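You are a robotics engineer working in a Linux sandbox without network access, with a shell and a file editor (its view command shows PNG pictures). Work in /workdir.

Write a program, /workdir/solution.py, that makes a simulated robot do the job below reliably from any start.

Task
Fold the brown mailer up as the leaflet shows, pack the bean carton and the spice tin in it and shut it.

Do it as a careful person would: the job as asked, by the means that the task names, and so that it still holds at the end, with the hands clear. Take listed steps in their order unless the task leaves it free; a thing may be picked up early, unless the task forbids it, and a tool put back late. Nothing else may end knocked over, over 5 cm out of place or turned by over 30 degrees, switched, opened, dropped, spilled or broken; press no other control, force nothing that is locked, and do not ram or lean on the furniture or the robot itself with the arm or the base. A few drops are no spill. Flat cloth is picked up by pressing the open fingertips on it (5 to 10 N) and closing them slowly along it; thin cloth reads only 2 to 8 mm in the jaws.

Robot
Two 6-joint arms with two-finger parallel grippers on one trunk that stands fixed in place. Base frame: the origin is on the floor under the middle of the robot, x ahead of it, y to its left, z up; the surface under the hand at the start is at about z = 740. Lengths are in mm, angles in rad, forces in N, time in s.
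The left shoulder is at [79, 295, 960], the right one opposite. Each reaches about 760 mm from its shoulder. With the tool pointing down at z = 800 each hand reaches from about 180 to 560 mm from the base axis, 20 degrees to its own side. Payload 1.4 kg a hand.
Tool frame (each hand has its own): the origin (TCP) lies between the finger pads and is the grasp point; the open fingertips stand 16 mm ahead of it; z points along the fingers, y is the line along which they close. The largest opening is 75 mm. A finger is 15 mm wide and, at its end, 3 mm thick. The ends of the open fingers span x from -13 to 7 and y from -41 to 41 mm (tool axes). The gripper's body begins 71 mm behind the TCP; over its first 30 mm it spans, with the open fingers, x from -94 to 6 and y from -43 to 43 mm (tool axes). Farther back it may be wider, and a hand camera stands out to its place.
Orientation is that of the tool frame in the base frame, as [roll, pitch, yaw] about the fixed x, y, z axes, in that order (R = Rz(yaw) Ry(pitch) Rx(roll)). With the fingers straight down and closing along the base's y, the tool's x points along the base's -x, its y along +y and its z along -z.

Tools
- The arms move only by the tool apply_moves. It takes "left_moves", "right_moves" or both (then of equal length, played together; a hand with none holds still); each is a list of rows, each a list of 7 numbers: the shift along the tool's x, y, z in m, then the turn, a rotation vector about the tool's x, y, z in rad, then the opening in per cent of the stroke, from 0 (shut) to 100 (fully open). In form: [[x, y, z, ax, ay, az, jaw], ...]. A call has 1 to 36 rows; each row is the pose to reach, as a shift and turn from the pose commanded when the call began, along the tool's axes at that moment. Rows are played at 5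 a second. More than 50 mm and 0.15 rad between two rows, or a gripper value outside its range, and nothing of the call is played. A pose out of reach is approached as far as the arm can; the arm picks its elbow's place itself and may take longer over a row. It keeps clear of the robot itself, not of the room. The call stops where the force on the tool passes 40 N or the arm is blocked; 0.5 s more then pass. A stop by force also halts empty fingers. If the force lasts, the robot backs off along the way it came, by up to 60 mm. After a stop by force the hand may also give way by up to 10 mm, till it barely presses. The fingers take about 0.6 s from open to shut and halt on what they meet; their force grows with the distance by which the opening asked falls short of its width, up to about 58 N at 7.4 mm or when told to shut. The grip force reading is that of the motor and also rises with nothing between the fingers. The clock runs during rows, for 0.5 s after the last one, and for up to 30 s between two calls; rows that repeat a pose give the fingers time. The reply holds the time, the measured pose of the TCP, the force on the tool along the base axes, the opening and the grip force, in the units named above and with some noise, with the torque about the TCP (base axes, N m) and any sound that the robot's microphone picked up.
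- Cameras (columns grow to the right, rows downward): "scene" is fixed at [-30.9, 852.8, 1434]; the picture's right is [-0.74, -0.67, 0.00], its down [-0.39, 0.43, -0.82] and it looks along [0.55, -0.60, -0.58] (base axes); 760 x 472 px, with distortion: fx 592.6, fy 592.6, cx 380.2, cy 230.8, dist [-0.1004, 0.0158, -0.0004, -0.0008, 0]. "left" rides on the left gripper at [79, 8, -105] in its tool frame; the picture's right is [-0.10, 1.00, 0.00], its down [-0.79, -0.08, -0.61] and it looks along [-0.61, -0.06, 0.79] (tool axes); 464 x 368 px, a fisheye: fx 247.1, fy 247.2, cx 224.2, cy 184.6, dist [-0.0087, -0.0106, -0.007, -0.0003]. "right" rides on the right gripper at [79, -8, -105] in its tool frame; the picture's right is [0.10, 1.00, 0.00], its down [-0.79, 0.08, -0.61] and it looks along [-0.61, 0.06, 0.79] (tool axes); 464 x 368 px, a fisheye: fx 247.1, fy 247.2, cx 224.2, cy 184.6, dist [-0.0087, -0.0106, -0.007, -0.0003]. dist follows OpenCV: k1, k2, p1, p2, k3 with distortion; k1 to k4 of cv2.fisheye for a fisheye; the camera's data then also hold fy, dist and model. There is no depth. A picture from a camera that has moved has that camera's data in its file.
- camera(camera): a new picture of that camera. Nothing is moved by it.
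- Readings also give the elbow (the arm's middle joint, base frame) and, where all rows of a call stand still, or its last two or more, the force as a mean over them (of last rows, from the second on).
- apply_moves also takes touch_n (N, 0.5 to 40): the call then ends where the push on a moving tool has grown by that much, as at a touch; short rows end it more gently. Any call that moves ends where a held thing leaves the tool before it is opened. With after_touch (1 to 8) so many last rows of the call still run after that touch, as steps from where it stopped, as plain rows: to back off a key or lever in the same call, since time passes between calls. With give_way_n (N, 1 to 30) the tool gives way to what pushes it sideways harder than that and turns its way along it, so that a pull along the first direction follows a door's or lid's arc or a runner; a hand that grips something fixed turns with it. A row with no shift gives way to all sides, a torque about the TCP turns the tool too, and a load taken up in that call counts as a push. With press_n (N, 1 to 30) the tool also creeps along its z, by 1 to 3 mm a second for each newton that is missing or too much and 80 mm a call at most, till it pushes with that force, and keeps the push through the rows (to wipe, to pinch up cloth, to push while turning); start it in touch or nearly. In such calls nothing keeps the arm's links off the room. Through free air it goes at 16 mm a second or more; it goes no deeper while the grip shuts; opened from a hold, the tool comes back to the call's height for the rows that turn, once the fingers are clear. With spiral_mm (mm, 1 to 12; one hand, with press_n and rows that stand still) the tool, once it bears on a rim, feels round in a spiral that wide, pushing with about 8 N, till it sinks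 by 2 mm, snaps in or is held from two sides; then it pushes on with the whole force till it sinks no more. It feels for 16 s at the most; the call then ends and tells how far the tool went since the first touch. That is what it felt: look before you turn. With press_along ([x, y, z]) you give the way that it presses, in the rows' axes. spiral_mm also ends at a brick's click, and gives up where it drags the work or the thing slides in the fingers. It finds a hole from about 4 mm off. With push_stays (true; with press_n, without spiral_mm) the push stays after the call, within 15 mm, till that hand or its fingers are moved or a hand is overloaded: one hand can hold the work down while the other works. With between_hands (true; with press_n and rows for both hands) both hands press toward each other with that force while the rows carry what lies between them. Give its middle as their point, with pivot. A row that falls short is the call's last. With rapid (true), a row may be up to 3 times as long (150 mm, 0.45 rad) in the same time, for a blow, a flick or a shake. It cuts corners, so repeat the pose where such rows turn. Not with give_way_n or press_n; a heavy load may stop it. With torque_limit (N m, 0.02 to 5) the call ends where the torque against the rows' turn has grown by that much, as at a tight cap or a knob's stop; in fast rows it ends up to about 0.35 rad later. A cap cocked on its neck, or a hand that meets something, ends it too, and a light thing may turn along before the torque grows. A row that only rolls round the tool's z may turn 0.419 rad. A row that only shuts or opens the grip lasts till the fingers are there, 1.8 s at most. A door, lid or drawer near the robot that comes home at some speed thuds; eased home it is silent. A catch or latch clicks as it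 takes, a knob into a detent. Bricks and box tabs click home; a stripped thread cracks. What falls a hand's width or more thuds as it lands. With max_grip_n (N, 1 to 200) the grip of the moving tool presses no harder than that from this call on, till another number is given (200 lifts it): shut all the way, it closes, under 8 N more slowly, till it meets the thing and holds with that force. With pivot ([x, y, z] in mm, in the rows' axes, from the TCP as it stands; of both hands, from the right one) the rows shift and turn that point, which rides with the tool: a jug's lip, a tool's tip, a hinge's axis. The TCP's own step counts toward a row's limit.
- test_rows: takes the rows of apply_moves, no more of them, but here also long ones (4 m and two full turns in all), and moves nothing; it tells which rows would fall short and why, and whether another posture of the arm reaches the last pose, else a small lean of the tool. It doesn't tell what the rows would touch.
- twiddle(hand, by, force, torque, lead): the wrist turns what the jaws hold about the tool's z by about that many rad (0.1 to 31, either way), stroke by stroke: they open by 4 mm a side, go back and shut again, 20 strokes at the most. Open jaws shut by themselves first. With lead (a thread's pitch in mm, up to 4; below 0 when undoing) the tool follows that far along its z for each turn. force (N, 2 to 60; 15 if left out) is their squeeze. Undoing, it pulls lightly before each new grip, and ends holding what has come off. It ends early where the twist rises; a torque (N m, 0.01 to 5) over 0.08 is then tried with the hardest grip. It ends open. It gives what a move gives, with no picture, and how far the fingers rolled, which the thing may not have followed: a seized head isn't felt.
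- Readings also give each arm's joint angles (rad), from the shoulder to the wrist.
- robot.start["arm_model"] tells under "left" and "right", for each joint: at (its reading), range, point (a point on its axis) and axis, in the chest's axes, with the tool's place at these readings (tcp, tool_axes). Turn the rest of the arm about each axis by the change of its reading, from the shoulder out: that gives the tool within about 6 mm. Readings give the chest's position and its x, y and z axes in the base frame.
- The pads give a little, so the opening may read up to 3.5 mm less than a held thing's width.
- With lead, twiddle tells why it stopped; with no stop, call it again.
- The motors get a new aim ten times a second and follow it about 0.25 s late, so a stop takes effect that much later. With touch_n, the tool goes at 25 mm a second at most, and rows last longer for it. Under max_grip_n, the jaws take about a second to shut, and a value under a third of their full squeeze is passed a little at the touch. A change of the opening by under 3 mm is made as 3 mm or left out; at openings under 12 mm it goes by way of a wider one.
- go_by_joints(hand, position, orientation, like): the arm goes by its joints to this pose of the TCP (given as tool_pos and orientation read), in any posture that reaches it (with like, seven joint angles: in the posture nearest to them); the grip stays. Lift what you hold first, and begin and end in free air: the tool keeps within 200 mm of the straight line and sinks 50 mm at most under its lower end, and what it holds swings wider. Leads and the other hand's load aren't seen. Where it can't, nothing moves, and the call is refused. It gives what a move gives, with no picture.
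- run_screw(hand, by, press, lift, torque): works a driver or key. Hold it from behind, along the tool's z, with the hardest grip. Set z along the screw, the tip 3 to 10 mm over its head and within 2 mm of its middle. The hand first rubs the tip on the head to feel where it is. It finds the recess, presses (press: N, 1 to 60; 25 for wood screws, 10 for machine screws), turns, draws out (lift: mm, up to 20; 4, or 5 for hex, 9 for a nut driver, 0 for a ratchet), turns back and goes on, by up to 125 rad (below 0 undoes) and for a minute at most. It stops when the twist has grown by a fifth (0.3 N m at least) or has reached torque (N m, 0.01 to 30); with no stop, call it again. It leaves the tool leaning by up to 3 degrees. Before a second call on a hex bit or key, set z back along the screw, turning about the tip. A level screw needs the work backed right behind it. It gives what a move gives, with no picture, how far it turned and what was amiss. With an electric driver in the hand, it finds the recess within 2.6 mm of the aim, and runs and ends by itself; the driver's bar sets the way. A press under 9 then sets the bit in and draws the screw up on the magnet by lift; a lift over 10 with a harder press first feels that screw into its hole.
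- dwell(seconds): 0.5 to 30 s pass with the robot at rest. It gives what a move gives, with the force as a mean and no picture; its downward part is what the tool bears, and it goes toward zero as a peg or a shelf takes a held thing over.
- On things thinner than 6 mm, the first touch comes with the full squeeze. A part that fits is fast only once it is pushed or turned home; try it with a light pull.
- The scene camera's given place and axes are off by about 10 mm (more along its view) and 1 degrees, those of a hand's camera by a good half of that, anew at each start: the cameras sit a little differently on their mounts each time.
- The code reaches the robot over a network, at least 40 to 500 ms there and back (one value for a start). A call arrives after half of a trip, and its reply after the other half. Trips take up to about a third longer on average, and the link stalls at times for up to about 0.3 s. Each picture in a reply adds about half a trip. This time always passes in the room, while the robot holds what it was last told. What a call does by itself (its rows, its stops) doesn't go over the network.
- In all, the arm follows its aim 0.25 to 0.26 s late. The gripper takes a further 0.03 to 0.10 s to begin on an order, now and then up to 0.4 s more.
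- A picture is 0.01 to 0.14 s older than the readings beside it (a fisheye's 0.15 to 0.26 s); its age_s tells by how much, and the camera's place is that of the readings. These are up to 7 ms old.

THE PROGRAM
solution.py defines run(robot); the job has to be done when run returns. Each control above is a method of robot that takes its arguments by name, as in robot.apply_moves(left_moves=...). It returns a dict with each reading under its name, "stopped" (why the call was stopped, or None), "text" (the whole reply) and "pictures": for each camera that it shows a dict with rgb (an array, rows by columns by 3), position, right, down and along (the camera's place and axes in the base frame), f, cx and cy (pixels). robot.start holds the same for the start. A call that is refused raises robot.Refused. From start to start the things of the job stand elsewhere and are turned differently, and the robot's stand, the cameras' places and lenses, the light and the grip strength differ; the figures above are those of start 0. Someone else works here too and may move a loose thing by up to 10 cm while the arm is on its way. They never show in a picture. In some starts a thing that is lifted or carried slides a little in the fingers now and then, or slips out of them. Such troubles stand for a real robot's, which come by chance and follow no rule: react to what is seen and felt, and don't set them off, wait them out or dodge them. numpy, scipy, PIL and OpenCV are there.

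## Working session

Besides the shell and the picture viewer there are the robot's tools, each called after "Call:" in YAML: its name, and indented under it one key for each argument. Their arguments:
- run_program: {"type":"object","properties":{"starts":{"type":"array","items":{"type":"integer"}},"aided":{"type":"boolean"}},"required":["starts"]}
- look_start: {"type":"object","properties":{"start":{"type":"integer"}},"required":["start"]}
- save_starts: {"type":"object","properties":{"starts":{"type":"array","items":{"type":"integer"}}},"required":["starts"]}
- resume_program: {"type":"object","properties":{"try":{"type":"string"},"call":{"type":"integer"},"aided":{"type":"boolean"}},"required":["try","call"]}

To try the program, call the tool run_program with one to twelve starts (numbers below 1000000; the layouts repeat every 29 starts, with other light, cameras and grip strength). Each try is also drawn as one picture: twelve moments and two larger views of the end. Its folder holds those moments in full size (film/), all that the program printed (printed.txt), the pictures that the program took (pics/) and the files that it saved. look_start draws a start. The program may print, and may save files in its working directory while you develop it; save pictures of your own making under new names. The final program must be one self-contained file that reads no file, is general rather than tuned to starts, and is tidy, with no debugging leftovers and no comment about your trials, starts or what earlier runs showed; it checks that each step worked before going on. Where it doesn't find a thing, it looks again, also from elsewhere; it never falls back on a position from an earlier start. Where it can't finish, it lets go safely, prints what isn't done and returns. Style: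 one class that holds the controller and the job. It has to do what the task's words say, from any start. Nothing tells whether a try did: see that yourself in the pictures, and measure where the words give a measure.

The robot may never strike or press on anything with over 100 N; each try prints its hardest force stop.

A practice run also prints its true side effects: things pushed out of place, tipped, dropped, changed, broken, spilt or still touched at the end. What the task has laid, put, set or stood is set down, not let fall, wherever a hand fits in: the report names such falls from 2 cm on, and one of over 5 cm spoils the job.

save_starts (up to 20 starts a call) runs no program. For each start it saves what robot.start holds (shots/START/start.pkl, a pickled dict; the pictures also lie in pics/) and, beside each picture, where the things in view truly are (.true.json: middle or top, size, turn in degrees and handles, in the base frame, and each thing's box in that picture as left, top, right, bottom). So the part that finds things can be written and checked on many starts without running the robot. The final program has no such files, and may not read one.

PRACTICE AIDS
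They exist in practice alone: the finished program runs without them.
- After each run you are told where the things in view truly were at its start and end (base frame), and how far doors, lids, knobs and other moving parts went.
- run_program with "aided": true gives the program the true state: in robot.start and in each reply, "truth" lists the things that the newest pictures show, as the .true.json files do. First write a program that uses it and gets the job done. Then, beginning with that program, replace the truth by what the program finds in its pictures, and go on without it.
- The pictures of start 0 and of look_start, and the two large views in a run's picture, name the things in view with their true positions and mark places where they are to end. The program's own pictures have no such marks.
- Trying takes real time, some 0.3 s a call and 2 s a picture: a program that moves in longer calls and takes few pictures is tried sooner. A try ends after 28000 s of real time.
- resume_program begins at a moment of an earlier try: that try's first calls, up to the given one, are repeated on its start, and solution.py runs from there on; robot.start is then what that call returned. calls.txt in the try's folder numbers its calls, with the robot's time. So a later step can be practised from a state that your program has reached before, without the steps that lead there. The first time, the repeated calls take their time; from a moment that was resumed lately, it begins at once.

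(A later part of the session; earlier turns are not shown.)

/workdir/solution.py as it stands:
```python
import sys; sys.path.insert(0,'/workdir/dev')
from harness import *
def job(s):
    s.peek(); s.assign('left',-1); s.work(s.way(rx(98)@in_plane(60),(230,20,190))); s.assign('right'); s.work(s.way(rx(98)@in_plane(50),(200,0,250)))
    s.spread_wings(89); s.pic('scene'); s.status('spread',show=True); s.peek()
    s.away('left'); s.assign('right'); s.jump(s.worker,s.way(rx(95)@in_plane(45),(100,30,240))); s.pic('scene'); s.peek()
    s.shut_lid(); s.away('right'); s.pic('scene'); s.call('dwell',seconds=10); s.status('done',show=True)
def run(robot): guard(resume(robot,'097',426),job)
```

Call:
resume_program:
  try: "097_start12"
  call: 426
  aided: true

```text
start 12: the program ran to its end; ended at 872 s after 34 calls; force stops 0; side effects: none; picture: runs/103_start12/film.png
truly, at the start (base frame, mm): brown mailer middle [376.0, -12.0, 741.0], turned -94.0 degrees; bean carton middle [499.0, 350.0, 751.0], turned -21.0 degrees; brown mailer inside top [380.0, -13.0, 743.0], turned -94.0 degrees; spice tin middle [559.0, -252.0, 749.0], turned -167.0 degrees; brown mailer right inner wall middle [361.0, -223.0, 741.0], turned to 0.0 degrees (shut 90.0, open 0.0); brown mailer right wall top middle [364.0, -187.0, 741.0], turned to 0.0 degrees (shut 90.0, open 0.0); brown mailer right outer wall middle [367.0, -149.0, 741.0], turned to 0.0 degrees (shut 90.0, open 0.0); brown mailer right front ear middle [273.0, -133.0, 741.0], turned to -0.0 degrees (shut 90.0, open 0.0); brown mailer left inner wall middle [391.0, 199.0, 741.0], turned to 0.0 degrees (shut 90.0, open 0.0); brown mailer right back ear middle [461.0, -146.0, 741.0],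 turned to 0.0 degrees (shut 90.0, open 0.0); brown mailer left wall top middle [388.0, 162.0, 741.0], turned to 0.0 degrees (shut 90.0, open 0.0); brown mailer left front ear middle [291.0, 122.0, 741.0], turned to -0.0 degrees (shut 90.0, open 0.0)
truly, at the end (base frame, mm): brown mailer middle [450.0, -17.0, 741.0], turned -90.0 degrees; spice tin middle [453.0, -73.0, 752.0], turned 180.0 degrees; brown mailer right outer wall middle [451.0, -120.0, 776.0], turned to 89.6 degrees (shut 90.0, open 0.0); brown mailer right inner wall middle [451.0, -113.0, 777.0], turned to 96.7 degrees (shut 90.0, open 0.0); brown mailer left wall top middle [449.0, 83.0, 810.0], turned to 84.1 degrees (shut 90.0, open 0.0); brown mailer left outer wall middle [449.0, 87.0, 776.0], turned to 89.6 degrees (shut 90.0, open 0.0); brown mailer left inner wall middle [449.0, 80.0, 777.0], turned to 95.3 degrees (shut 90.0, open 0.0); brown mailer left lid wing middle [450.0, 76.0, 782.0], turned to 89.2 degrees (shut 90.0, open 0.0); brown mailer front wall middle [388.0, -17.0, 775.0], turned to 89.2 degrees (shut 90.0, open 0.0); brown mailer tuck flap middle [391.0, -17.0, 774.0], turned to 88.6 degrees (shut 90.0, open 0.0); brown mailer lid middle [450.0, -17.0, 807.0], turned to 91.1 degrees (shut 90.0, open 0.0); brown mailer back wall middle [511.0, -16.0, 776.0], turned to 91.1 degrees (shut 90.0, open 0.0)
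truly, parts that move: brown mailer right inner wall turns from 90 (shut) to 0 (open) degrees: 0 at the start, 0 to 96.7 on the way, 96.7 at the end; brown mailer right wall top turns from 90 (shut) to 0 (open) degrees: 0 at the start, 0 to 82.7 on the way, 82.7 at the end; brown mailer right outer wall turns from 90 (shut) to 0 (open) degrees: 0 at the start, 0 to 89.6 on the way, 89.6 at the end; brown mailer right front ear turns from 90 (shut) to 0 (open) degrees: -0 at the start, -0 to -0 on the way, -0 at the end; brown mailer left inner wall turns from 90 (shut) to 0 (open) degrees: 0 at the start, 0 to 95.3 on the way, 95.3 at the end; brown mailer right back ear turns from 90 (shut) to 0 (open) degrees: 0 at the start, 0 to 0 on the way, 0 at the end; brown mailer left wall top turns from 90 (shut) to 0 (open) degrees: 0 at the start, 0 to 84.2 on the way, 84.1 at the end; brown mailer left front ear turns from 90 (shut) to 0 (open) degrees: -0 at the start, -0 to 89.6 on the way, 89.5 at the end
[436] spread r(172 -8 136.3) F(-2 2 -2) g50.2/0 | 451 -17 741 -88 innerR=97 topR=83 outerR=90 fearR=90 innerL=95 bearR=90 topL=84 fearL=90 outerL=90 front=90 bearL=90 back=90 wingL=88 lid=6 tuck=78 wingR=86
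[460] done r(281 -141 140.7) F(0 1 -0) g69.9/0 | 450 -17 741 -90 innerR=97 topR=83 outerR=90 fearR=90 innerL=95 bearR=90 topL=84 fearL=90 outerL=90 front=89 bearL=90 back=91 wingL=89 lid=91 tuck=89 wingR=89
[460] end l(-323 -121 139.7) F(0 -0 0) g50.2/0 r(281 -141 140.7) F(0 1 -0) g69.9/0 | 450 -17 741 -90 innerR=97 topR=83 outerR=90 fearR=90 innerL=95 bearR=90 topL=84 fearL=90 outerL=90 front=89 bearL=90 back=91 wingL=89 lid=91 tuck=89 wingR=89
```

```bash
cd /workdir; cut -c1-150 runs/103*/trace.txt | grep -v innerR=9.*fearR
```

```text
[427] job:4 l(230 19 190.0) F(2 3 -0) g62.3/0 | 
[428] job:4 r(199 -3 248.7) F(0 -0 1) g62.3/0 | 
     ! r J4 lim 10@[200 -6 250.]
[431] spread_wings:757 l(-83 28 110.1) F(-2 -2 1) g50.2/0 r(83 30 111.1) F(1 -1 2) g50.2/0 | 
[432] spread_wings:759 l(-94 25 110.2) F(2 2 -2) g50.2/0 r(94 26 110.5) F(-1 2 -2) g50.2/0 | wingL=98
[433] spread_wings:759 l(-100 24 110.0) F(1 2 -2) g50.2/1 r(100 25 110.6) F(-1 2 -1) g50.2/0 | wingL=92
[434] spread_wings:759 l(-104 24 110.3) F(1 2 -2) g50.2/0 r(105 25 110.6) F(-1 2 -2) g50.2/0 | wingL=88
[435] spread_wings:760 l(-172 -7 135.0) F(1 2 -2) g50.2/0 r(172 -8 136.3) F(-2 2 -2) g50.2/0 | 
[440] shut_lid:780 r(-0 42 196.5) F(-1 3 2) g62.3/0 | 
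[441] shut_lid:782 r(1 21 178.2) F(-1 4 0) g56.2/0 | lid=18 tuck=88
[442] shut_lid:782 r(1 6 159.9) F(-1 3 2) g45.6/0 | lid=22 tuck=103
[443] shut_lid:782 r(-0 -5 144.7) F(-1 2 3) g34.2/1 | lid=35 tuck=114
[444] shut_lid:785 r(-0 -13 134.3) F(-1 1 4) g34.2/2 | lid=42 tuck=116 wingR=88
[445] shut_lid:785 r(-0 -15 123.7) F(-2 2 2) g37.2/1 | 454 -16 741 -88 lid=47 tuck=119
[446] shut_lid:785 r(-1 -20 115.7) F(0 1 3) g37.2/2 | lid=53
[447] shut_lid:785 r(-0 -22 104.5) F(-0 -2 5) g40.7/1 | 457 -16 741 -88 back=91 lid=59 tuck=114
[448] shut_lid:785 r(-1 -20 96.4) F(2 -3 2) g42.9/2 | 460 -16 741 -88 lid=64
[449] shut_lid:785 r(-1 -23 88.0) F(1 -2 4) g43.3/2 | 461 -16 741 -88 lid=70 tuck=111
[450] shut_lid:787 r(-0 -46 88.9) F(-2 4 1) g70.3/1 | 451 -17 741 -89 lid=66 tuck=105
[451] shut_lid:787 r(-0 -50 78.1) F(1 1 2) g70.3/0 | 450 -17 741 -90 lid=74 tuck=102
[452] shut_lid:787 r(-0 -52 69.6) F(1 0 4) g69.9/1 | lid=81 tuck=98
[453] shut_lid:787 r(0 -53 64.9) F(1 1 5) g69.9/0 | lid=84 tuck=95
[454] shut_lid:787 r(-1 -53 60.0) F(0 0 4) g69.9/0 | lid=89 tuck=91
[455] shut_lid:787 r(0 -53 56.0) F(2 -1 5) g69.9/1 | lid=91 tuck=89
[456] shut_lid:788 r(3 -55 64.9) F(-0 0 -2) g69.9/0 | 
[457] shut_lid:789 r(1 -43 101.4) F(-0 0 -2) g69.9/0 | 
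```

View /workdir/runs/103_start12/film.png

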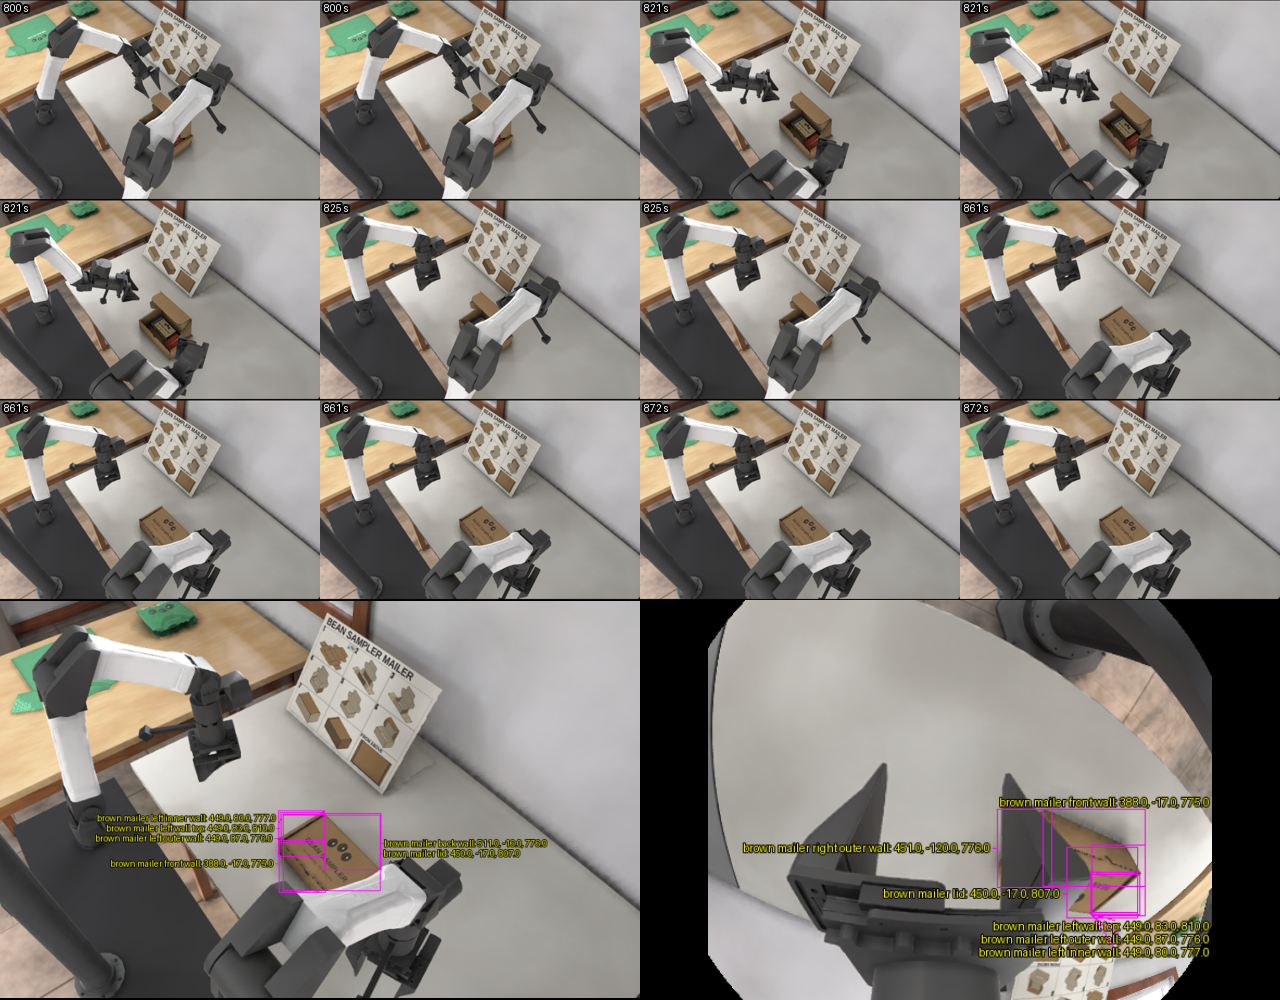

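```bash
cd /workdir; for r in 084 086 088 090 093 094; do echo "== $r"; grep -v '^import\|^from' runs/${r}*/solution.py; tail -1 runs/${r}*/trace.txt | cut -c1-200; done
```

```text
== 084
def job(s):
    goal=flat_pose(385,-40,-180)
    for i in range(3):
        turn=wrap(-180-yaw_of(s.box))
        if abs(turn)<4 and norm((goal-s.box)[:2,3])<10: break
        s.slide((('front ear',-1),('wing',1)),goal); s.peek()
    assert abs(wrap(-180-yaw_of(s.box)))<10
    s.assign('right')
    s.jump('right',s.way(across(0),(0,320,70)))
    s.jump('left',s.way(across(-55),(0,-50,70)))
    s.pin(across(-55),0,-36,22)
    for i in range(3):
        s.pry(across(0),(0,310.5),(0,-1),(0,61.7),7,1.6,38,.7); s.folds.update(tfolds(s.truth))
        f=s.folds
        if 250*np.sin(np.radians(f['back']))+180*np.sin(np.radians(f['lid']))+61*np.sin(np.radians(f['tuck']))>12: break
    s.raise_back(151)
    s.unpin(20); s.help(s.way(across(-55),(0,-170,40))); s.peek()
    s.folds.update(tfolds(s.truth))
    s.assign('left')
    s.help(s.way(across(30,30),(0,190,170)),s.way(across(10,45),(0,170,280)),s.way(across(0,45),(0,0,280)),s.way(across(0,40),(20,5,150)),s.way(across(0,40),(20,14,50)))
    s.pin(across(0,40),20,14,26)
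    for i in range(6):
        s.pry(across(0,20),(22,-129),(0,1),(0,-61.6),15,5.5,30); s.folds.update(tfolds(s.truth))
        if s.folds['front']>5: break
    else: return
    s.raise_front(151)
    s.unpin(100); s.peek()
def run(robot): guard(resume(robot,'075',39),job)
[172] end l(37 -108 58.9) F(-1 1 -1) r(23 4 101.9) F(0 2 -2) | 386 -43 741 -179 fearR=-1 fearL=-1 front=75 back=19 wingL=-6 lid=85 tuck=-13 wingR=-6
== 086
def job(s):
    s.raise_back(151)
    s.unpin(20); s.help(s.way(across(-55),(0,-170,40))); s.peek()
def run(robot): guard(resume(robot,'084',131),job)
[159] end l(-2 -168 39.6) F(0 1 -2) r(4 151 71.3) F(2 -1 1) | 379 -28 741 -175 bearR=-27 bearL=-27 back=90 lid=9
== 088
def job(s):
    s.peek()
    s.assign('left')
    P=across(0,40)
    s.help(s.way(across(30,25),(0,190,170)),s.way(across(10,35),(0,170,285)),s.way(P,(0,-60,285)),s.way(P,(20,-60,60)),s.way(P,(20,-5,25)))
    s.pin(P,20,-5,24); s.peek()
    for i in range(6):
        s.pry(across(-12,15),(22,-129),(0,1),(0,-61.6),15,5.5,30); s.peek()
        if s.folds['front']>5: break
    else: return
    s.raise_front(); s.peek()
    s.unpin(15); s.pin(across(-3,40),20,26,20); s.peek()
    s.crease_wall(-1,142)
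    s.unpin(20); s.work(s.way(across(-35,15),(22,-170,90)))
    s.jump('left',Way(aim(-20,0),vec(300,330,880),np.zeros(3),None))
    s.help(s.way(P,(20,-12,30)),s.way(P,(20,-12,85)),s.way(across(0,15),(25,-60,120))); s.peek()
    s.assign('right')
    s.carry(flat_pose(428,0,-90)); s.peek()
def run(robot): guard(resume(robot,'086',159),job)
[204] end l(-334 -122 142.7) F(-0 -0 0) r(26 -61 105.6) F(0 0 -1) | 422 -3 741 -90 fearR=-5 bearR=-27 fearL=-5 front=80 bearL=-27 back=81 lid=10
== 090
def job(s):
    s.peek(); P=along(-10,27)
    s.work(s.way(across(0,15),(120,-70,140))); s.away('right')
    def hold(hand,side):
        s.assign(hand,side)
        s.jump(s.worker,s.way(along(45,10),(230,0,120)))
        s.jump(s.helper,s.way(P,(-150,-40,140))); s.help(s.way(P,(-42,-25,110)))
        s.pin(P,-42,-8,20); s.peek()
    def free():
        s.unpin(20); s.help(s.way(P,(-42,-25,110)),s.way(P,(-150,-40,140))); s.peek()
    for hand,side in (('right',1),('left',-1)):
        hold(hand,side)
        s.fold_ear(1,155)
        s.fold_ear(-1,155)
        if side>0: free()
    s.status('ears',show=True)
    for hand,side in (('left',-1),('right',1)):
        if side>0: hold(hand,side)
        for i in range(3):
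            s.pry(along(0,25),(242,-8),(-1,0),(103.3,0),7,1.8,40); s.peek(); f=s.folds
            if 142*np.sin(np.radians(f['outer',side]))+74*np.sin(np.radians(f['ridge',side]))+67*np.sin(np.radians(f['inner',side]))>7: break
        s.roll_side(); s.work(s.way(along(0,25),(230,-8,130)))
        free(); s.status('rolled',show=True)
def run(robot): guard(resume(robot,'088',204),job)
[322] end l(-44 -11 2.9) F(-0 -1 19) r(89 -7 21.2) F(-2 1 1) | 438 -6 741 -99 innerR=113 topR=48 outerR=90 fearR=89 innerL=36 bearR=90 topL=75 fearL=80 outerL=15 front=80 bearL=76 back=82 lid=9
== 093
def job(s):
    P=along(-10,27)
    def hold(hand,side):
        s.assign(hand,side)
        s.jump(s.worker,s.way(along(45,10),(230,0,120)))
        s.jump(s.helper,s.way(P,(-150,-40,140))); s.help(s.way(P,(-42,-25,110)))
        s.pin(P,-42,-8,20); s.peek()
    def free():
        s.unpin(20); s.help(s.way(P,(-42,-25,110)),s.way(P,(-150,-40,140))); s.peek()
    for hand,side in (('left',-1),('right',1)):
        if side>0: hold(hand,side)
        for i in range(3*(side>0)):
            s.pry(along(0,25),(242,-8),(-1,0),(103.3,0),7,1.8,40); s.peek(); f=s.folds
            if 142*np.sin(np.radians(f['outer',side]))+74*np.sin(np.radians(f['ridge',side]))+67*np.sin(np.radians(f['inner',side]))>7: break
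        s.roll_side(); s.work(s.way(along(0,25),(230,-8,130)))
        free(); s.status('rolled',show=True)
def run(robot): guard(resume(robot,'090',278),job)
[335] end l(-156 -40 138.6) F(1 3 -0) r(229 -43 128.6) F(-1 2 0) g36.5/0 | 448 -6 741 -92 innerR=99 topR=81 outerR=90 fearR=90 innerL=95 bearR=90 topL=84 fearL=90 outerL=90 front=89 bearL=90 back=89 l
== 094
def items(s): s.out({n:(s.truth[n]['centre'],s.truth[n]['yaw'],s.truth[n]['tilt'],apply(inv(tbox(s.truth)),s.truth[n]['centre']).round().tolist()) for n in ('spice tin','bean carton')},show=True)
def job(s):
    s.assign('right'); s.work(s.way(along(0,25),(230,-60,130),gap=75))
    s.assign('left',-1); s.work(s.way(along(0,25),(230,-60,130),gap=75))
    for it,side in zip(ITEMS,(1,-1)):
        s.peek(); t=s.truth[it.name]; s.pick(it,flat_pose(*t['centre'][:2],t['yaw']))
        s.assign(it.hand); x,y,yaw=it.berth; axes=rz(yaw)@rx(it.lean)@aim(0,it.tilt)
        s.jump(it.hand,s.way(axes,(side*200,-50,140))); s.work(s.way(axes,(side*200,-50,140),gap=0)); items(s)
        s.stow(it); s.work(s.way(axes,(side*220,-50,140))); items(s)
    s.peek(); s.status('packed',show=True)
    s.assign('left',-1); s.hold_front(); s.peek()
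    s.jump(s.worker,s.way(rx(98)@in_plane(60),(230,75,185))); s.fold_wing(158); s.status('wing',show=True)
def run(robot): guard(resume(robot,'093',335),job)
[384] end l(179 48 167.2) F(-1 -3 -0) g59.7/0 r(-32 -66 34.0) F(-2 1 19) g2.7/33 | 447 -12 742 -90 innerR=99 topR=81 outerR=90 fearR=90 innerL=95 bearR=90 topL=84 fearL=90 outerL=90 front=90 bearL=90 
```

```bash
cd /workdir; cat dev/lib.py | sed -n 1,75p; cat runs/103*/calls.txt | tail -3; ls runs/103*/pics | head
```

```text
import numpy as np, pickle, time, cv2
from scipy.spatial.transform import Rotation as Rot
np.set_printoptions(precision=2,suppress=True,linewidth=160)
A=lambda *a: np.array(a,float)
def unit(v): v=np.asarray(v,float); return v/np.linalg.norm(v)
def rv(v): return cv2.Rodrigues(np.asarray(v,float))[0]
def logr(R): return Rot.from_matrix(R).as_rotvec()
def rpy2R(o): return Rot.from_euler('xyz',o).as_matrix()
def R2rpy(R): return Rot.from_matrix(R).as_euler('xyz')
def Rz(d): return rv([0,0,np.radians(d)])
def Rx(d): return rv([np.radians(d),0,0])
def Ry(d): return rv([0,np.radians(d),0])
DOWN=np.diag([-1.,1,-1])
def T(R=None,p=None):
    M=np.eye(4)
    if R is not None: M[:3,:3]=R
    if p is not None: M[:3,3]=p
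    return M
inv=np.linalg.inv
def tool(z,x):
    z=unit(z); x=np.asarray(x,float); x=unit(x-z*(x@z)); return np.c_[x,np.cross(z,x),z]
J=[0,1,3,4,5,6]
class Kin:
    def __init__(s,m,chest=(0,0,960)):
        s.at=np.array(m['at'])[J]; s.rng=np.array(m['range'])[J]
        s.pt=np.array(m['point'])[J]+chest; s.ax=np.array([unit(m['axis'][j]) for j in J])
        U,_,V=np.linalg.svd(np.array(m['tool_axes']).T)
        s.T0=T(U@V,np.array(m['tcp'])+chest)
    def fk(s,q,jac=False,links=False):
        M=np.eye(4); ax=[];pt=[];L=[]
        for i in range(6):
            ax.append(M[:3,:3]@s.ax[i]); pt.append(M[:3,:3]@s.pt[i]+M[:3,3])
            R=rv(s.ax[i]*(q[i]-s.at[i])); M=M@T(R,s.pt[i]-R@s.pt[i])
        M=M@s.T0
        if links: return M,np.array(pt),np.array(ax)
        if not jac: return M
        ax=np.array(ax);pt=np.array(pt)
        return M,np.r_[np.cross(ax,M[:3,3]-pt).T,ax.T]
    def ik(s,G,q=None,n=60):
        if q is None:
            q=A(0,.7,1.4,1.,1.57,0)
            d=G[:2,3]-s.pt[0,:2]; q[0]=np.arctan2(d[1],d[0])*s.ax[0,2]
        q=q.copy(); W=A(1,1,1,200,200,200)
        for i in range(n):
            M,Jm=s.fk(q,True); e=np.r_[G[:3,3]-M[:3,3],logr(G[:3,:3]@M[:3,:3].T)]*W
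            if np.linalg.norm(e)<.05: break
            Jm=Jm*W[:,None]
            dq=np.linalg.solve(Jm.T@Jm+25*np.eye(6),Jm.T@e); dq*=min(1,.4/np.abs(dq).max())
            q=np.clip(q+dq,s.rng[:,0],s.rng[:,1])
        return q,np.linalg.norm(e)
def project(pic,Pc):
    Pc=np.asarray(Pc,float); d=pic['dist']
    if pic['model']=='fisheye':
        r=np.hypot(Pc[...,0],Pc[...,1])+1e-9; th=np.arctan2(r,Pc[...,2]); t2=th*th
        k=th*(1+t2*(d[0]+t2*(d[1]+t2*(d[2]+t2*d[3]))))/r
        return np.stack([pic['f']*k*Pc[...,0]+pic['cx'],pic['fy']*k*Pc[...,1]+pic['cy']],-1)
    x=Pc[...,0]/Pc[...,2];y=Pc[...,1]/Pc[...,2];r2=x*x+y*y;k=1+r2*(d[0]+r2*(d[1]+r2*d[4]))
    return np.stack([pic['f']*(x*k+2*d[2]*x*y+d[3]*(r2+2*x*x))+pic['cx'],pic['fy']*(y*k+d[2]*(r2+2*y*y)+2*d[3]*x*y)+pic['cy']],-1)
def rays(pic,uv):
    uv=np.asarray(uv,float); x=(uv[...,0]-pic['cx'])/pic['f'];y=(uv[...,1]-pic['cy'])/pic['fy'];d=pic['dist']
    if pic['model']=='fisheye':
        td=np.hypot(x,y)+1e-9; th=td.copy()
        for _ in range(8): t2=th*th; th=td/(1+t2*(d[0]+t2*(d[1]+t2*(d[2]+t2*d[3]))))
        return np.stack([np.sin(th)*x/td,np.sin(th)*y/td,np.cos(th)],-1)
    a,b=x.copy(),y.copy()
    for _ in range(8):
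        r2=a*a+b*b;k=1+r2*(d[0]+r2*(d[1]+r2*d[4]))
        a,b=(x-2*d[2]*a*b-d[3]*(r2+2*a*a))/k,(y-d[2]*(r2+2*b*b)-2*d[3]*a*b)/k
    v=np.stack([a,b,np.ones_like(a)],-1); return v/np.linalg.norm(v,axis=-1,keepdims=True)
def camT(pic):
    U,_,V=np.linalg.svd(np.c_[pic['right'],pic['down'],pic['along']]); return T(U@V,pic['position'])
def xf(M,P): return np.asarray(P,float)@M[:3,:3].T+M[:3,3]
class Bot:
    def __init__(s,robot):
        s.r=robot; s.last=robot.start; s.log=[]; s.truth={}; s.n=0
458 860.5 s go_by_joints
459 860.9 s camera
460 871.9 s dwell
505_scene.json
505_scene.png
508_scene.json
508_scene.png
528_scene.json
528_scene.png
```

```bash
cd /workdir; ls; ls src dev tmp | head -120; wc -l src/* dev/*.py
```

```text
dev
mk.sh
pics
runs
shots
sol.py
solution.py
src
start0
tmp
dev:
__pycache__
bot2.py
bot3.py
box.py
cal.py
coll.py
harness.py
lib.py
mont.py
ops.py
spheres.npy
vis.py

src:
00_head.py
10_model.py
30_motion.py
50_job.py
60_close.py

tmp:
S.npy
a.png
b.png
body.pkl
c.png
c1.py
c2.py
c3.py
c4.py
cal.pkl
cal1.py
cal2.py
cal3.py
cal4.py
collB.pkl
d.py
e.py
fing.py
g.py
job.py
job_back.py
job_front.py
k.py
k2.py
k3.py
k4.py
k5.py
k6.py
k7.py
k8.py
lay.py
m.png
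o.py
reach.py
roll1.py
sol.py
t.py
top.py
  144 src/00_head.py
   96 src/10_model.py
  216 src/30_motion.py
  182 src/50_job.py
  147 src/60_close.py
   63 dev/bot2.py
   49 dev/bot3.py
   65 dev/box.py
   56 dev/cal.py
   20 dev/coll.py
  141 dev/harness.py
  161 dev/lib.py
   15 dev/mont.py
  239 dev/ops.py
   38 dev/vis.py
 1632 total
```

```bash
cd /workdir; cat src/00_head.py src/10_model.py
```

```text
"""Folds a roll-end mailer up from its flat blank, packs a carton and a tin in it and shuts it.

Lengths are in mm, forces in N, angles in degrees (joint angles in rad). The mailer's own frame
lies on the table under the middle of its floor, y toward the lid and x toward its right side.
"""
import re
from collections import namedtuple
from types import SimpleNamespace

import cv2
import numpy as np
from numpy.linalg import inv, norm
from scipy.ndimage import map_coordinates
from scipy.optimize import least_squares
from scipy.spatial.transform import Rotation

HANDS = ('left', 'right')
TABLE = 740.0
UP = np.array([0.0, 0.0, 1.0])
TIP = np.array([5.0, 0.0, 16.0])                    # the fingertips' middle in the tool frame
STROKE = 75.0
JOINTS = [0, 1, 3, 4, 5, 6]                         # the readings that belong to real joints
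STIFFNESS = np.array([300, 330, 330, 16, 16, 9.0])  # N m per rad
FRICTION = np.radians([.07, .3, .17, .8, .8, .7])   # how far a joint trails its command
SAG = np.radians([0, 0, 0, .45, 0, -.15])
WRIST = np.array([[88, 0, -122, 18], [-45, 0, -235, 48], [-112, 0, -175, 33], [-44, 0, -80, 50]])
TRUNK = 178                                         # the balls of WRIST stay ahead of this x

Way = namedtuple('Way', 'axes tip force gap')


class Snag(Exception):
    """A step has not worked."""


def vec(*values):
    return np.array(values, float)


def unit(v):
    return np.asarray(v, float) / norm(v)


def cos_sin(degrees):
    return np.cos(np.radians(degrees)), np.sin(np.radians(degrees))


def wrap(degrees):
    return (degrees + 180) % 360 - 180


def spin(vector):
    return cv2.Rodrigues(np.asarray(vector, float))[0]


def unspin(axes):
    return Rotation.from_matrix(axes).as_rotvec()


def rx(degrees):
    return spin([np.radians(degrees), 0, 0])


def ry(degrees):
    return spin([0, np.radians(degrees), 0])


def rz(degrees):
    return spin([0, 0, np.radians(degrees)])


def pose(axes=np.eye(3), origin=(0, 0, 0)):
    matrix = np.eye(4)
    matrix[:3, :3], matrix[:3, 3] = axes, origin
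    return matrix


def flat_pose(x, y, yaw):
    return pose(rz(yaw), (x, y, TABLE))


def yaw_of(frame):
    return np.degrees(np.arctan2(frame[1, 0], frame[0, 0]))


def twist(six):
    return pose(spin(six[3:]), six[:3])


def untwist(frame):
    return np.r_[frame[:3, 3], unspin(frame[:3, :3])]


def hinged(point, axis, degrees):
    axes = spin(np.radians(degrees) * np.asarray(axis, float))
    return pose(axes, point - axes @ point)


def apply(frame, points):
    return np.asarray(points, float) @ frame[:3, :3].T + frame[:3, 3]


def aim(azimuth, tilt):
    """Tool axes whose fingers lean by tilt from straight down toward the azimuth."""
    return rz(azimuth) @ ry(-tilt) @ np.diag([-1.0, 1, -1])


def shifted(way, step):
    return way._replace(tip=way.tip + step)


def blend(a, b, share):
    """The way that lies this share of the way from a to b."""
    return Way(a.axes @ spin(share * unspin(a.axes.T @ b.axes)),
               *(u + share * (v - u) for u, v in zip(a[1:], b[1:])))


def forward(arm, q):
    """The tool's pose at these joint angles, and its Jacobian."""
    frame, axes, points = np.eye(4), [], []
    for axis, point, angle in zip(arm.axes, arm.points, q - arm.zero):
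        axes.append(frame[:3, :3] @ axis)
        points.append(apply(frame, point))
        frame = frame @ hinged(point, axis, np.degrees(angle))
    frame = frame @ arm.tool
    return frame, np.r_[np.cross(axes, frame[:3, 3] - points).T, np.transpose(axes)]


def inverse(arm, way, q=None):
    """Joint angles that put the fingertips at the way, or None."""
    origin = way.tip - way.axes @ TIP
    if q is None:
        bearing = np.arctan2(*(origin - arm.points[0])[1::-1])
        q = vec(bearing * arm.axes[0, 2], .7, 1.4, 1, 1.57, 0)
    weight = vec(1, 1, 1, 200, 200, 200)
    for _ in range(60):
        frame, jacobian = forward(arm, q)
        error = weight * np.r_[origin - frame[:3, 3], unspin(way.axes @ frame[:3, :3].T)]
        if norm(error) < .05:
            return q
        jacobian = jacobian * weight[:, None]
        step = np.linalg.solve(jacobian.T @ jacobian + 25 * np.eye(6), jacobian.T @ error)
        q = np.clip(q + step * min(1, .4 / np.abs(step).max()), *arm.limits.T)
    return None
def orthonormal(matrix):
    left, _, right = np.linalg.svd(matrix)
    return left @ right


def camera_pose(picture):
    axes = np.c_[picture['right'], picture['down'], picture['along']]
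    return pose(orthonormal(axes), picture['position'])


def mirrored(outline):
    return [(-x, y) for x, y in outline[::-1]]


def make_panels():
    """Each panel's parent, a point and the axis of its hinge, and its outline in the blank."""
    middle = {
        'floor': (None, 0, [(103.3, -61.6), (103.3, 61.6)]),
        'front': ('floor', -61.6, [(10, -129), (100, -129), (100, -61.6)]),
        'back': ('floor', 61.7, [(100, 61.7), (100, 129.6)]),
        'lid': ('back', 129.6, [(92, 129.6), (92, 249.3)]),
        'tuck': ('lid', 249.3, [(86, 249.3), (86, 292), (81, 304), (69, 310.5)])}
    sides = {
        'front ear': ('front', 100, [(100, -128), (131, -125), (155.5, -112), (155.5, -67),
                                     (100, -66)]),
        'back ear': ('back', 100, [(100, 66), (155.5, 67), (155.5, 112), (131, 125), (100, 128)]),
        'wing': ('lid', 92, [(92, 133), (110, 140.5), (122, 150), (133, 162), (143, 175),
                             (149, 185), (149, 222), (92, 243)]),
        'outer': ('floor', 103.3, [(103.3, -62), (171.3, -62), (171.3, 62), (103.3, 62)]),
        'ridge': ('outer', 171.3, [(171.3, -58.5), (178, -58.5), (178, 58.5), (171.3, 58.5)]),
        'inner': ('ridge', 178, [(178, -58.5), (242, -55.7), (242, -45), (245, -42), (245, -23),
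                                 (242, -20), (242, 20), (245, 23), (245, 42), (242, 45),
                                 (242, 55.7), (178, 58.5)])}
    panels = {name: (parent, vec(0, y, 0), vec(np.sign(y), 0, 0), np.array(half + mirrored(half)))
              for name, (parent, y, half) in middle.items()}
    for name, (parent, x, outline) in sides.items():
        for side in (1, -1):
            panels[name, side] = ((parent, side) if parent in sides else parent,
                                  vec(side * x, 0, 0), vec(0, -side, 0),
                                  np.array(outline if side > 0 else mirrored(outline)))
    return panels


PANELS = make_panels()
HINGES = list(PANELS)[1:]
WALLS = {-1: 'front', 1: 'back'}
NOTCHES = {'front ear': ((163, -68), (173, -79)), 'back ear': ((163, 68), (173, 79)),
           'wing': ((122, 137), (140, 143)), 'tuck': ((94, 250), (106, 258))}


def panel_frames(folds):
    """Each panel's middle plane in the mailer's frame."""
    frames = {'floor': pose(origin=1.5 * UP)}
    for name in HINGES:
        parent, point, axis, _ = PANELS[name]
        frames[name] = frames[parent] @ hinged(point, axis, folds[name])
    return frames


def between(start, goal):
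    """Poses on the table that lead from the start to the goal in small steps."""
    turn = wrap(yaw_of(goal) - yaw_of(start))
    count = 1 + int(max(norm(goal[:3, 3] - start[:3, 3]), 3.5 * abs(turn)) / 14)
    return [pose(rz(turn * share) @ start[:3, :3], (start + share * (goal - start))[:3, 3])
            for share in np.linspace(0, 1, count + 1)]


def notch_track(notch, frames):
    """Where a fingertip goes that enters a notch and rides in it through the frames."""
    name, side = notch
    inside, outside = (vec(side * x, y, 0) for x, y in NOTCHES[name])
    return np.array([apply(frames[0], outside), *[apply(frame, inside) for frame in frames]])


def across(lean, tilt=10):
    """Fingers that close along the mailer's y, leaning to its front by lean and to its left."""
    return rx(-lean) @ aim(180, tilt)


def along(lean, tilt):
    """Fingers that close along the mailer's x, leaning to its left by lean and to its back."""
    return ry(lean) @ aim(90, tilt)


def in_plane(slant):
    """Fingers that straddle the lid or the tuck from above, slanting in from its right side."""
    return rz(-slant) @ rx(90)


Item = namedtuple('Item', 'name size hand tilt berth lean squeeze')
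ITEMS = (Item('spice tin', (76, 50, 18), 'right', 35, (57, 4, 90), -9, 16),
         Item('bean carton', (110, 55, 23), 'left', 22, (-29, 17, 0), 17, 11))

Flap = namedtuple('Flap', 'name spot slants push lean')
WING = Flap(('wing', 1), (134, 181), (55, 72), 4, 9)
TUCK = Flap('tuck', (30, 296), (45, 45), 6.5, 6)
```

```bash
cd /workdir; cat src/30_motion.py
```

```text
class Packer:
    """The controller and the job."""

    def __init__(self, robot):
        self.robot = robot
        self.reply = robot.start
        self.arms = {hand: self.new_arm(hand) for hand in HANDS}
        self.box = np.eye(4)
        self.folds = dict.fromkeys(HINGES, 0.0)
        self.clicks = 0
        self.pinned = None
        self.assign('right')

    # ---- Arms

    def new_arm(self, hand):
        model, chest = self.reply['arm_model'][hand], vec(*self.reply['chest position'])
        read = self.read_pose(hand)
        arm = SimpleNamespace(
            zero=np.array(model['at'])[JOINTS], limits=np.array(model['range'])[JOINTS],
            points=np.array(model['point'])[JOINTS] + chest,
            axes=np.array([unit(model['axis'][joint]) for joint in JOINTS]),
            tool=pose(orthonormal(np.transpose(model['tool_axes'])), model['tcp'] + chest),
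            mount=inv(read) @ camera_pose(self.reply['pictures'][hand]),
            bias=np.zeros(6), shift=np.zeros(3), drift=np.zeros(6), told=read)
        arm.q = arm.pull = self.read_joints(hand)
        arm.way = Way(read[:3, :3], apply(read, TIP), np.zeros(3), STROKE)
        return arm

    def read_pose(self, hand):
        axes = Rotation.from_euler('xyz', self.reply[hand + '_orientation']).as_matrix()
        return pose(axes, self.reply[hand + '_tool_pos'])

    def read_joints(self, hand):
        return np.array(self.reply[hand + '_joint angles'])[JOINTS]

    def read_force(self, hand):
        return np.array(self.reply.get(hand + '_mean force', self.reply[hand + '_wrist_force']))

    def read_gap(self, hand):
        return self.reply[hand + '_finger_gap']

    def tool_pose(self, hand):
        """Where the tool truly is, as far as is known."""
        arm = self.arms[hand]
        return pose(origin=arm.shift) @ forward(arm, self.read_joints(hand) + arm.bias)[0]

    def call(self, control, **arguments):
        self.reply = getattr(self.robot, control)(**arguments)
        self.clicks += self.reply['text'].count('click')
        return self.reply

    def picture(self, camera):
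        return self.robot.camera(camera=camera)['pictures'][camera]

    def reaches(self, hand, way, margin=.2):
        """Whether the hand gets to the way well within its joints' ranges and off the trunk."""
        arm = self.arms[hand]
        if ((WRIST[:, :3] - TIP) @ way.axes[0] + way.tip[0] - WRIST[:, 3]).min() < TRUNK:
            return False
        q = inverse(arm, way)
        return q is not None and np.abs(arm.limits.T - q).min() > margin

    def command(self, arm, way):
        """The pose to ask of the soft joints so that the tips get to the way with its force."""
        q = inverse(arm, way, arm.q)
        if q is None:
            raise Snag('a pose is out of reach')
        wrench = np.r_[way.force, np.cross(way.axes @ TIP, way.force)]
        pull = q + forward(arm, q)[1].T @ wrench / 1000 / STIFFNESS
        arm.drift = np.clip(arm.drift + (pull - arm.pull) / (.4 * FRICTION), -1, 1)
        arm.q, arm.pull, arm.way = q, pull, way
        return forward(arm, pull - arm.bias + SAG + FRICTION * arm.drift)[0]

    def settle(self, hand):
        """Take the place where the hand has got to as its aim."""
        arm = self.arms[hand]
        arm.q = arm.pull = self.read_joints(hand) + arm.bias
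        frame = forward(arm, arm.q)[0]
        arm.way = Way(frame[:3, :3], apply(frame, TIP), np.zeros(3), arm.way.gap)

    def legs(self, ways):
        """Per leg of the ways, each moving hand's aim; a pin answers the working hand's push."""
        last = {hand: self.arms[hand].way for hand in HANDS}
        for index in range(max(map(len, ways.values()))):
            leg = {}
            for hand, path in ways.items():
                way = path[min(index, len(path) - 1)]
                leg[hand] = way._replace(tip=way.tip - self.arms[hand].shift,
                                         gap=last[hand].gap if way.gap is None else way.gap)
            if self.pinned and self.helper not in ways:
                answer = leg[self.worker].force * [-.6, -.6, 0] - self.pinned * UP
                leg[self.helper] = last[self.helper]._replace(force=answer)
            last.update(leg)
            yield leg

    def play(self, ways, step=30, hold=0, **options):
        """Move the hands through their ways together, by at most step a row."""
        rows = []
        for leg in self.legs(ways):
            starts = {hand: self.arms[hand].way for hand in leg}
            count = max(max(norm(b.tip - a.tip) / step, norm(unspin(a.axes.T @ b.axes)) / .13,
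                            norm(b.force - a.force) / 5, .5)
                        for a, b in zip(starts.values(), leg.values()))
            for share in np.linspace(0, 1, int(np.ceil(count - .01)) + 1)[1:]:
                row = {}
                for hand in leg:
                    way = blend(starts[hand], leg[hand], share)
                    row[hand] = self.command(self.arms[hand], way), way.gap
                rows += self.bridge(rows[-1] if rows else None, row)
        rows += rows[-1:] * hold
        while rows:
            rows = self.bridge(None, rows[0]) + rows[1:]
            rows = rows[self.send(rows[:36], options):]

    def bridge(self, before, row):
        """The row, after as many rows as the controller needs between it and the one before."""
        starts = {hand: before[hand][0] if before else self.arms[hand].told for hand in row}
        steps = {hand: untwist(inv(starts[hand]) @ row[hand][0]) for hand in row}
        count = 1 + int(max(max(norm(s[:3]) / 48, norm(s[3:]) / .145) for s in steps.values()))
        return [{hand: (starts[hand] @ twist(steps[hand] * index / count), row[hand][1])
                 for hand in row} for index in range(1, count + 1)]

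    def send(self, rows, options):
        """Play rows of poses and gaps; gives how many were played."""
        moves = {}
        for hand in rows[0]:
            back = inv(self.arms[hand].told)
            moves[hand + '_moves'] = [
                (untwist(back @ row[hand][0]) / [1000, 1000, 1000, 1, 1, 1]).tolist()
                + [float(np.clip(100 * row[hand][1] / STROKE, 0, 100))] for row in rows]
            self.arms[hand].told = rows[-1][hand][0]
        reply = self.call('apply_moves', **moves, **options)
        if not reply['stopped'] and 'out of reach' not in reply['text']:
            return len(rows)
        for hand in HANDS:
            self.arms[hand].told = self.read_pose(hand)
        slipped = re.search(r'row (\d+).*held thing left', reply['text'])
        if slipped:
            return max(1, int(slipped[1]))
        for hand in HANDS:
            self.settle(hand)
        self.pinned = None
        raise Snag(reply['stopped'] or 'a pose is out of reach')

    def jump(self, hand, way):
        """Go to a way in free air by the joints."""
        arm = self.arms[hand]
        way = way._replace(tip=way.tip - arm.shift, gap=arm.way.gap)
        q = inverse(arm, way)
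        if q is None:
            raise Snag('a pose is out of reach')
        arm.q = q
        told = self.command(arm, way)
        self.call('go_by_joints', hand=hand, position=told[:3, 3].tolist(),
                  orientation=Rotation.from_matrix(told[:3, :3]).as_euler('xyz').tolist(),
                  like=np.insert(q, 2, 0).tolist())
        arm.told = told

    # ---- Moves in the mailer's frame

    def assign(self, worker, side=1):
        """Name the working hand; with side -1 all ways are mirrored to the mailer's left."""
        self.worker, self.helper = worker, HANDS[worker == 'left']
        self.mirror = vec(side, 1, 1)

    def way(self, axes, tip, force=(0, 0, 0), gap=None):
        frame = self.box[:3, :3] * self.mirror
        return Way(frame @ axes * self.mirror[[1, 0, 2]], apply(self.box, tip * self.mirror),
                   frame @ force, gap)

    def work(self, *ways, **options):
        self.play({self.worker: ways}, **options)

    def help(self, *ways, **options):
        self.play({self.helper: ways}, **options)

    def tip(self, hand):
        return apply(inv(self.box) @ self.tool_pose(hand), TIP) * self.mirror

    def land(self, hand, way):
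        """Lower the fingertips onto the surface on which the way lies, and learn their height."""
        self.play({hand: [way._replace(tip=way.tip + 7 * UP)]})
        for depth in range(-3, 16, 2):
            self.play({hand: [way._replace(tip=way.tip - depth * UP)]}, step=3, hold=1)
            height = apply(self.tool_pose(hand), TIP)[2] - way.tip[2]
            push = self.read_force(hand)[2]
            if push > 9 or (push > 4.5 and height + depth > 2.5):
                self.arms[hand].shift = self.arms[hand].shift - (height + .07 * push) * UP
                return
        raise Snag('the fingers have met no surface')

    def bear_down(self, hand, way, push):
        """Press the fingertips on a surface; gives the force to ask for that push."""
        arm = self.arms[hand]
        self.land(hand, way)
        self.settle(hand)
        anchor = arm.way._replace(tip=arm.way.tip + arm.shift)
        self.play({hand: [anchor._replace(force=-.6 * push * UP)]}, hold=1)
        asked = push * np.clip(.6 * push / max(self.read_force(hand)[2], 1), .5, 1.5)
        self.play({hand: [anchor._replace(force=-asked * UP)]}, hold=1)
        return asked

    def pin(self, axes, x, y, push=20):
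        """Hold the mailer's floor down with the helping hand while the other one works."""
        self.help(self.way(axes, (x, y, 22), gap=0))
        self.pinned = self.bear_down(self.helper, self.way(axes, (x, y, 3)), push)

    def let_up(self, hand, height=25):
        arm = self.arms[hand]
        eased = arm.way._replace(tip=arm.way.tip + arm.shift, force=np.zeros(3))
        self.play({hand: [eased, eased._replace(tip=eased.tip + height * UP)]})

    def unpin(self, height=25):
        self.pinned = None
        self.let_up(self.helper, height)
```

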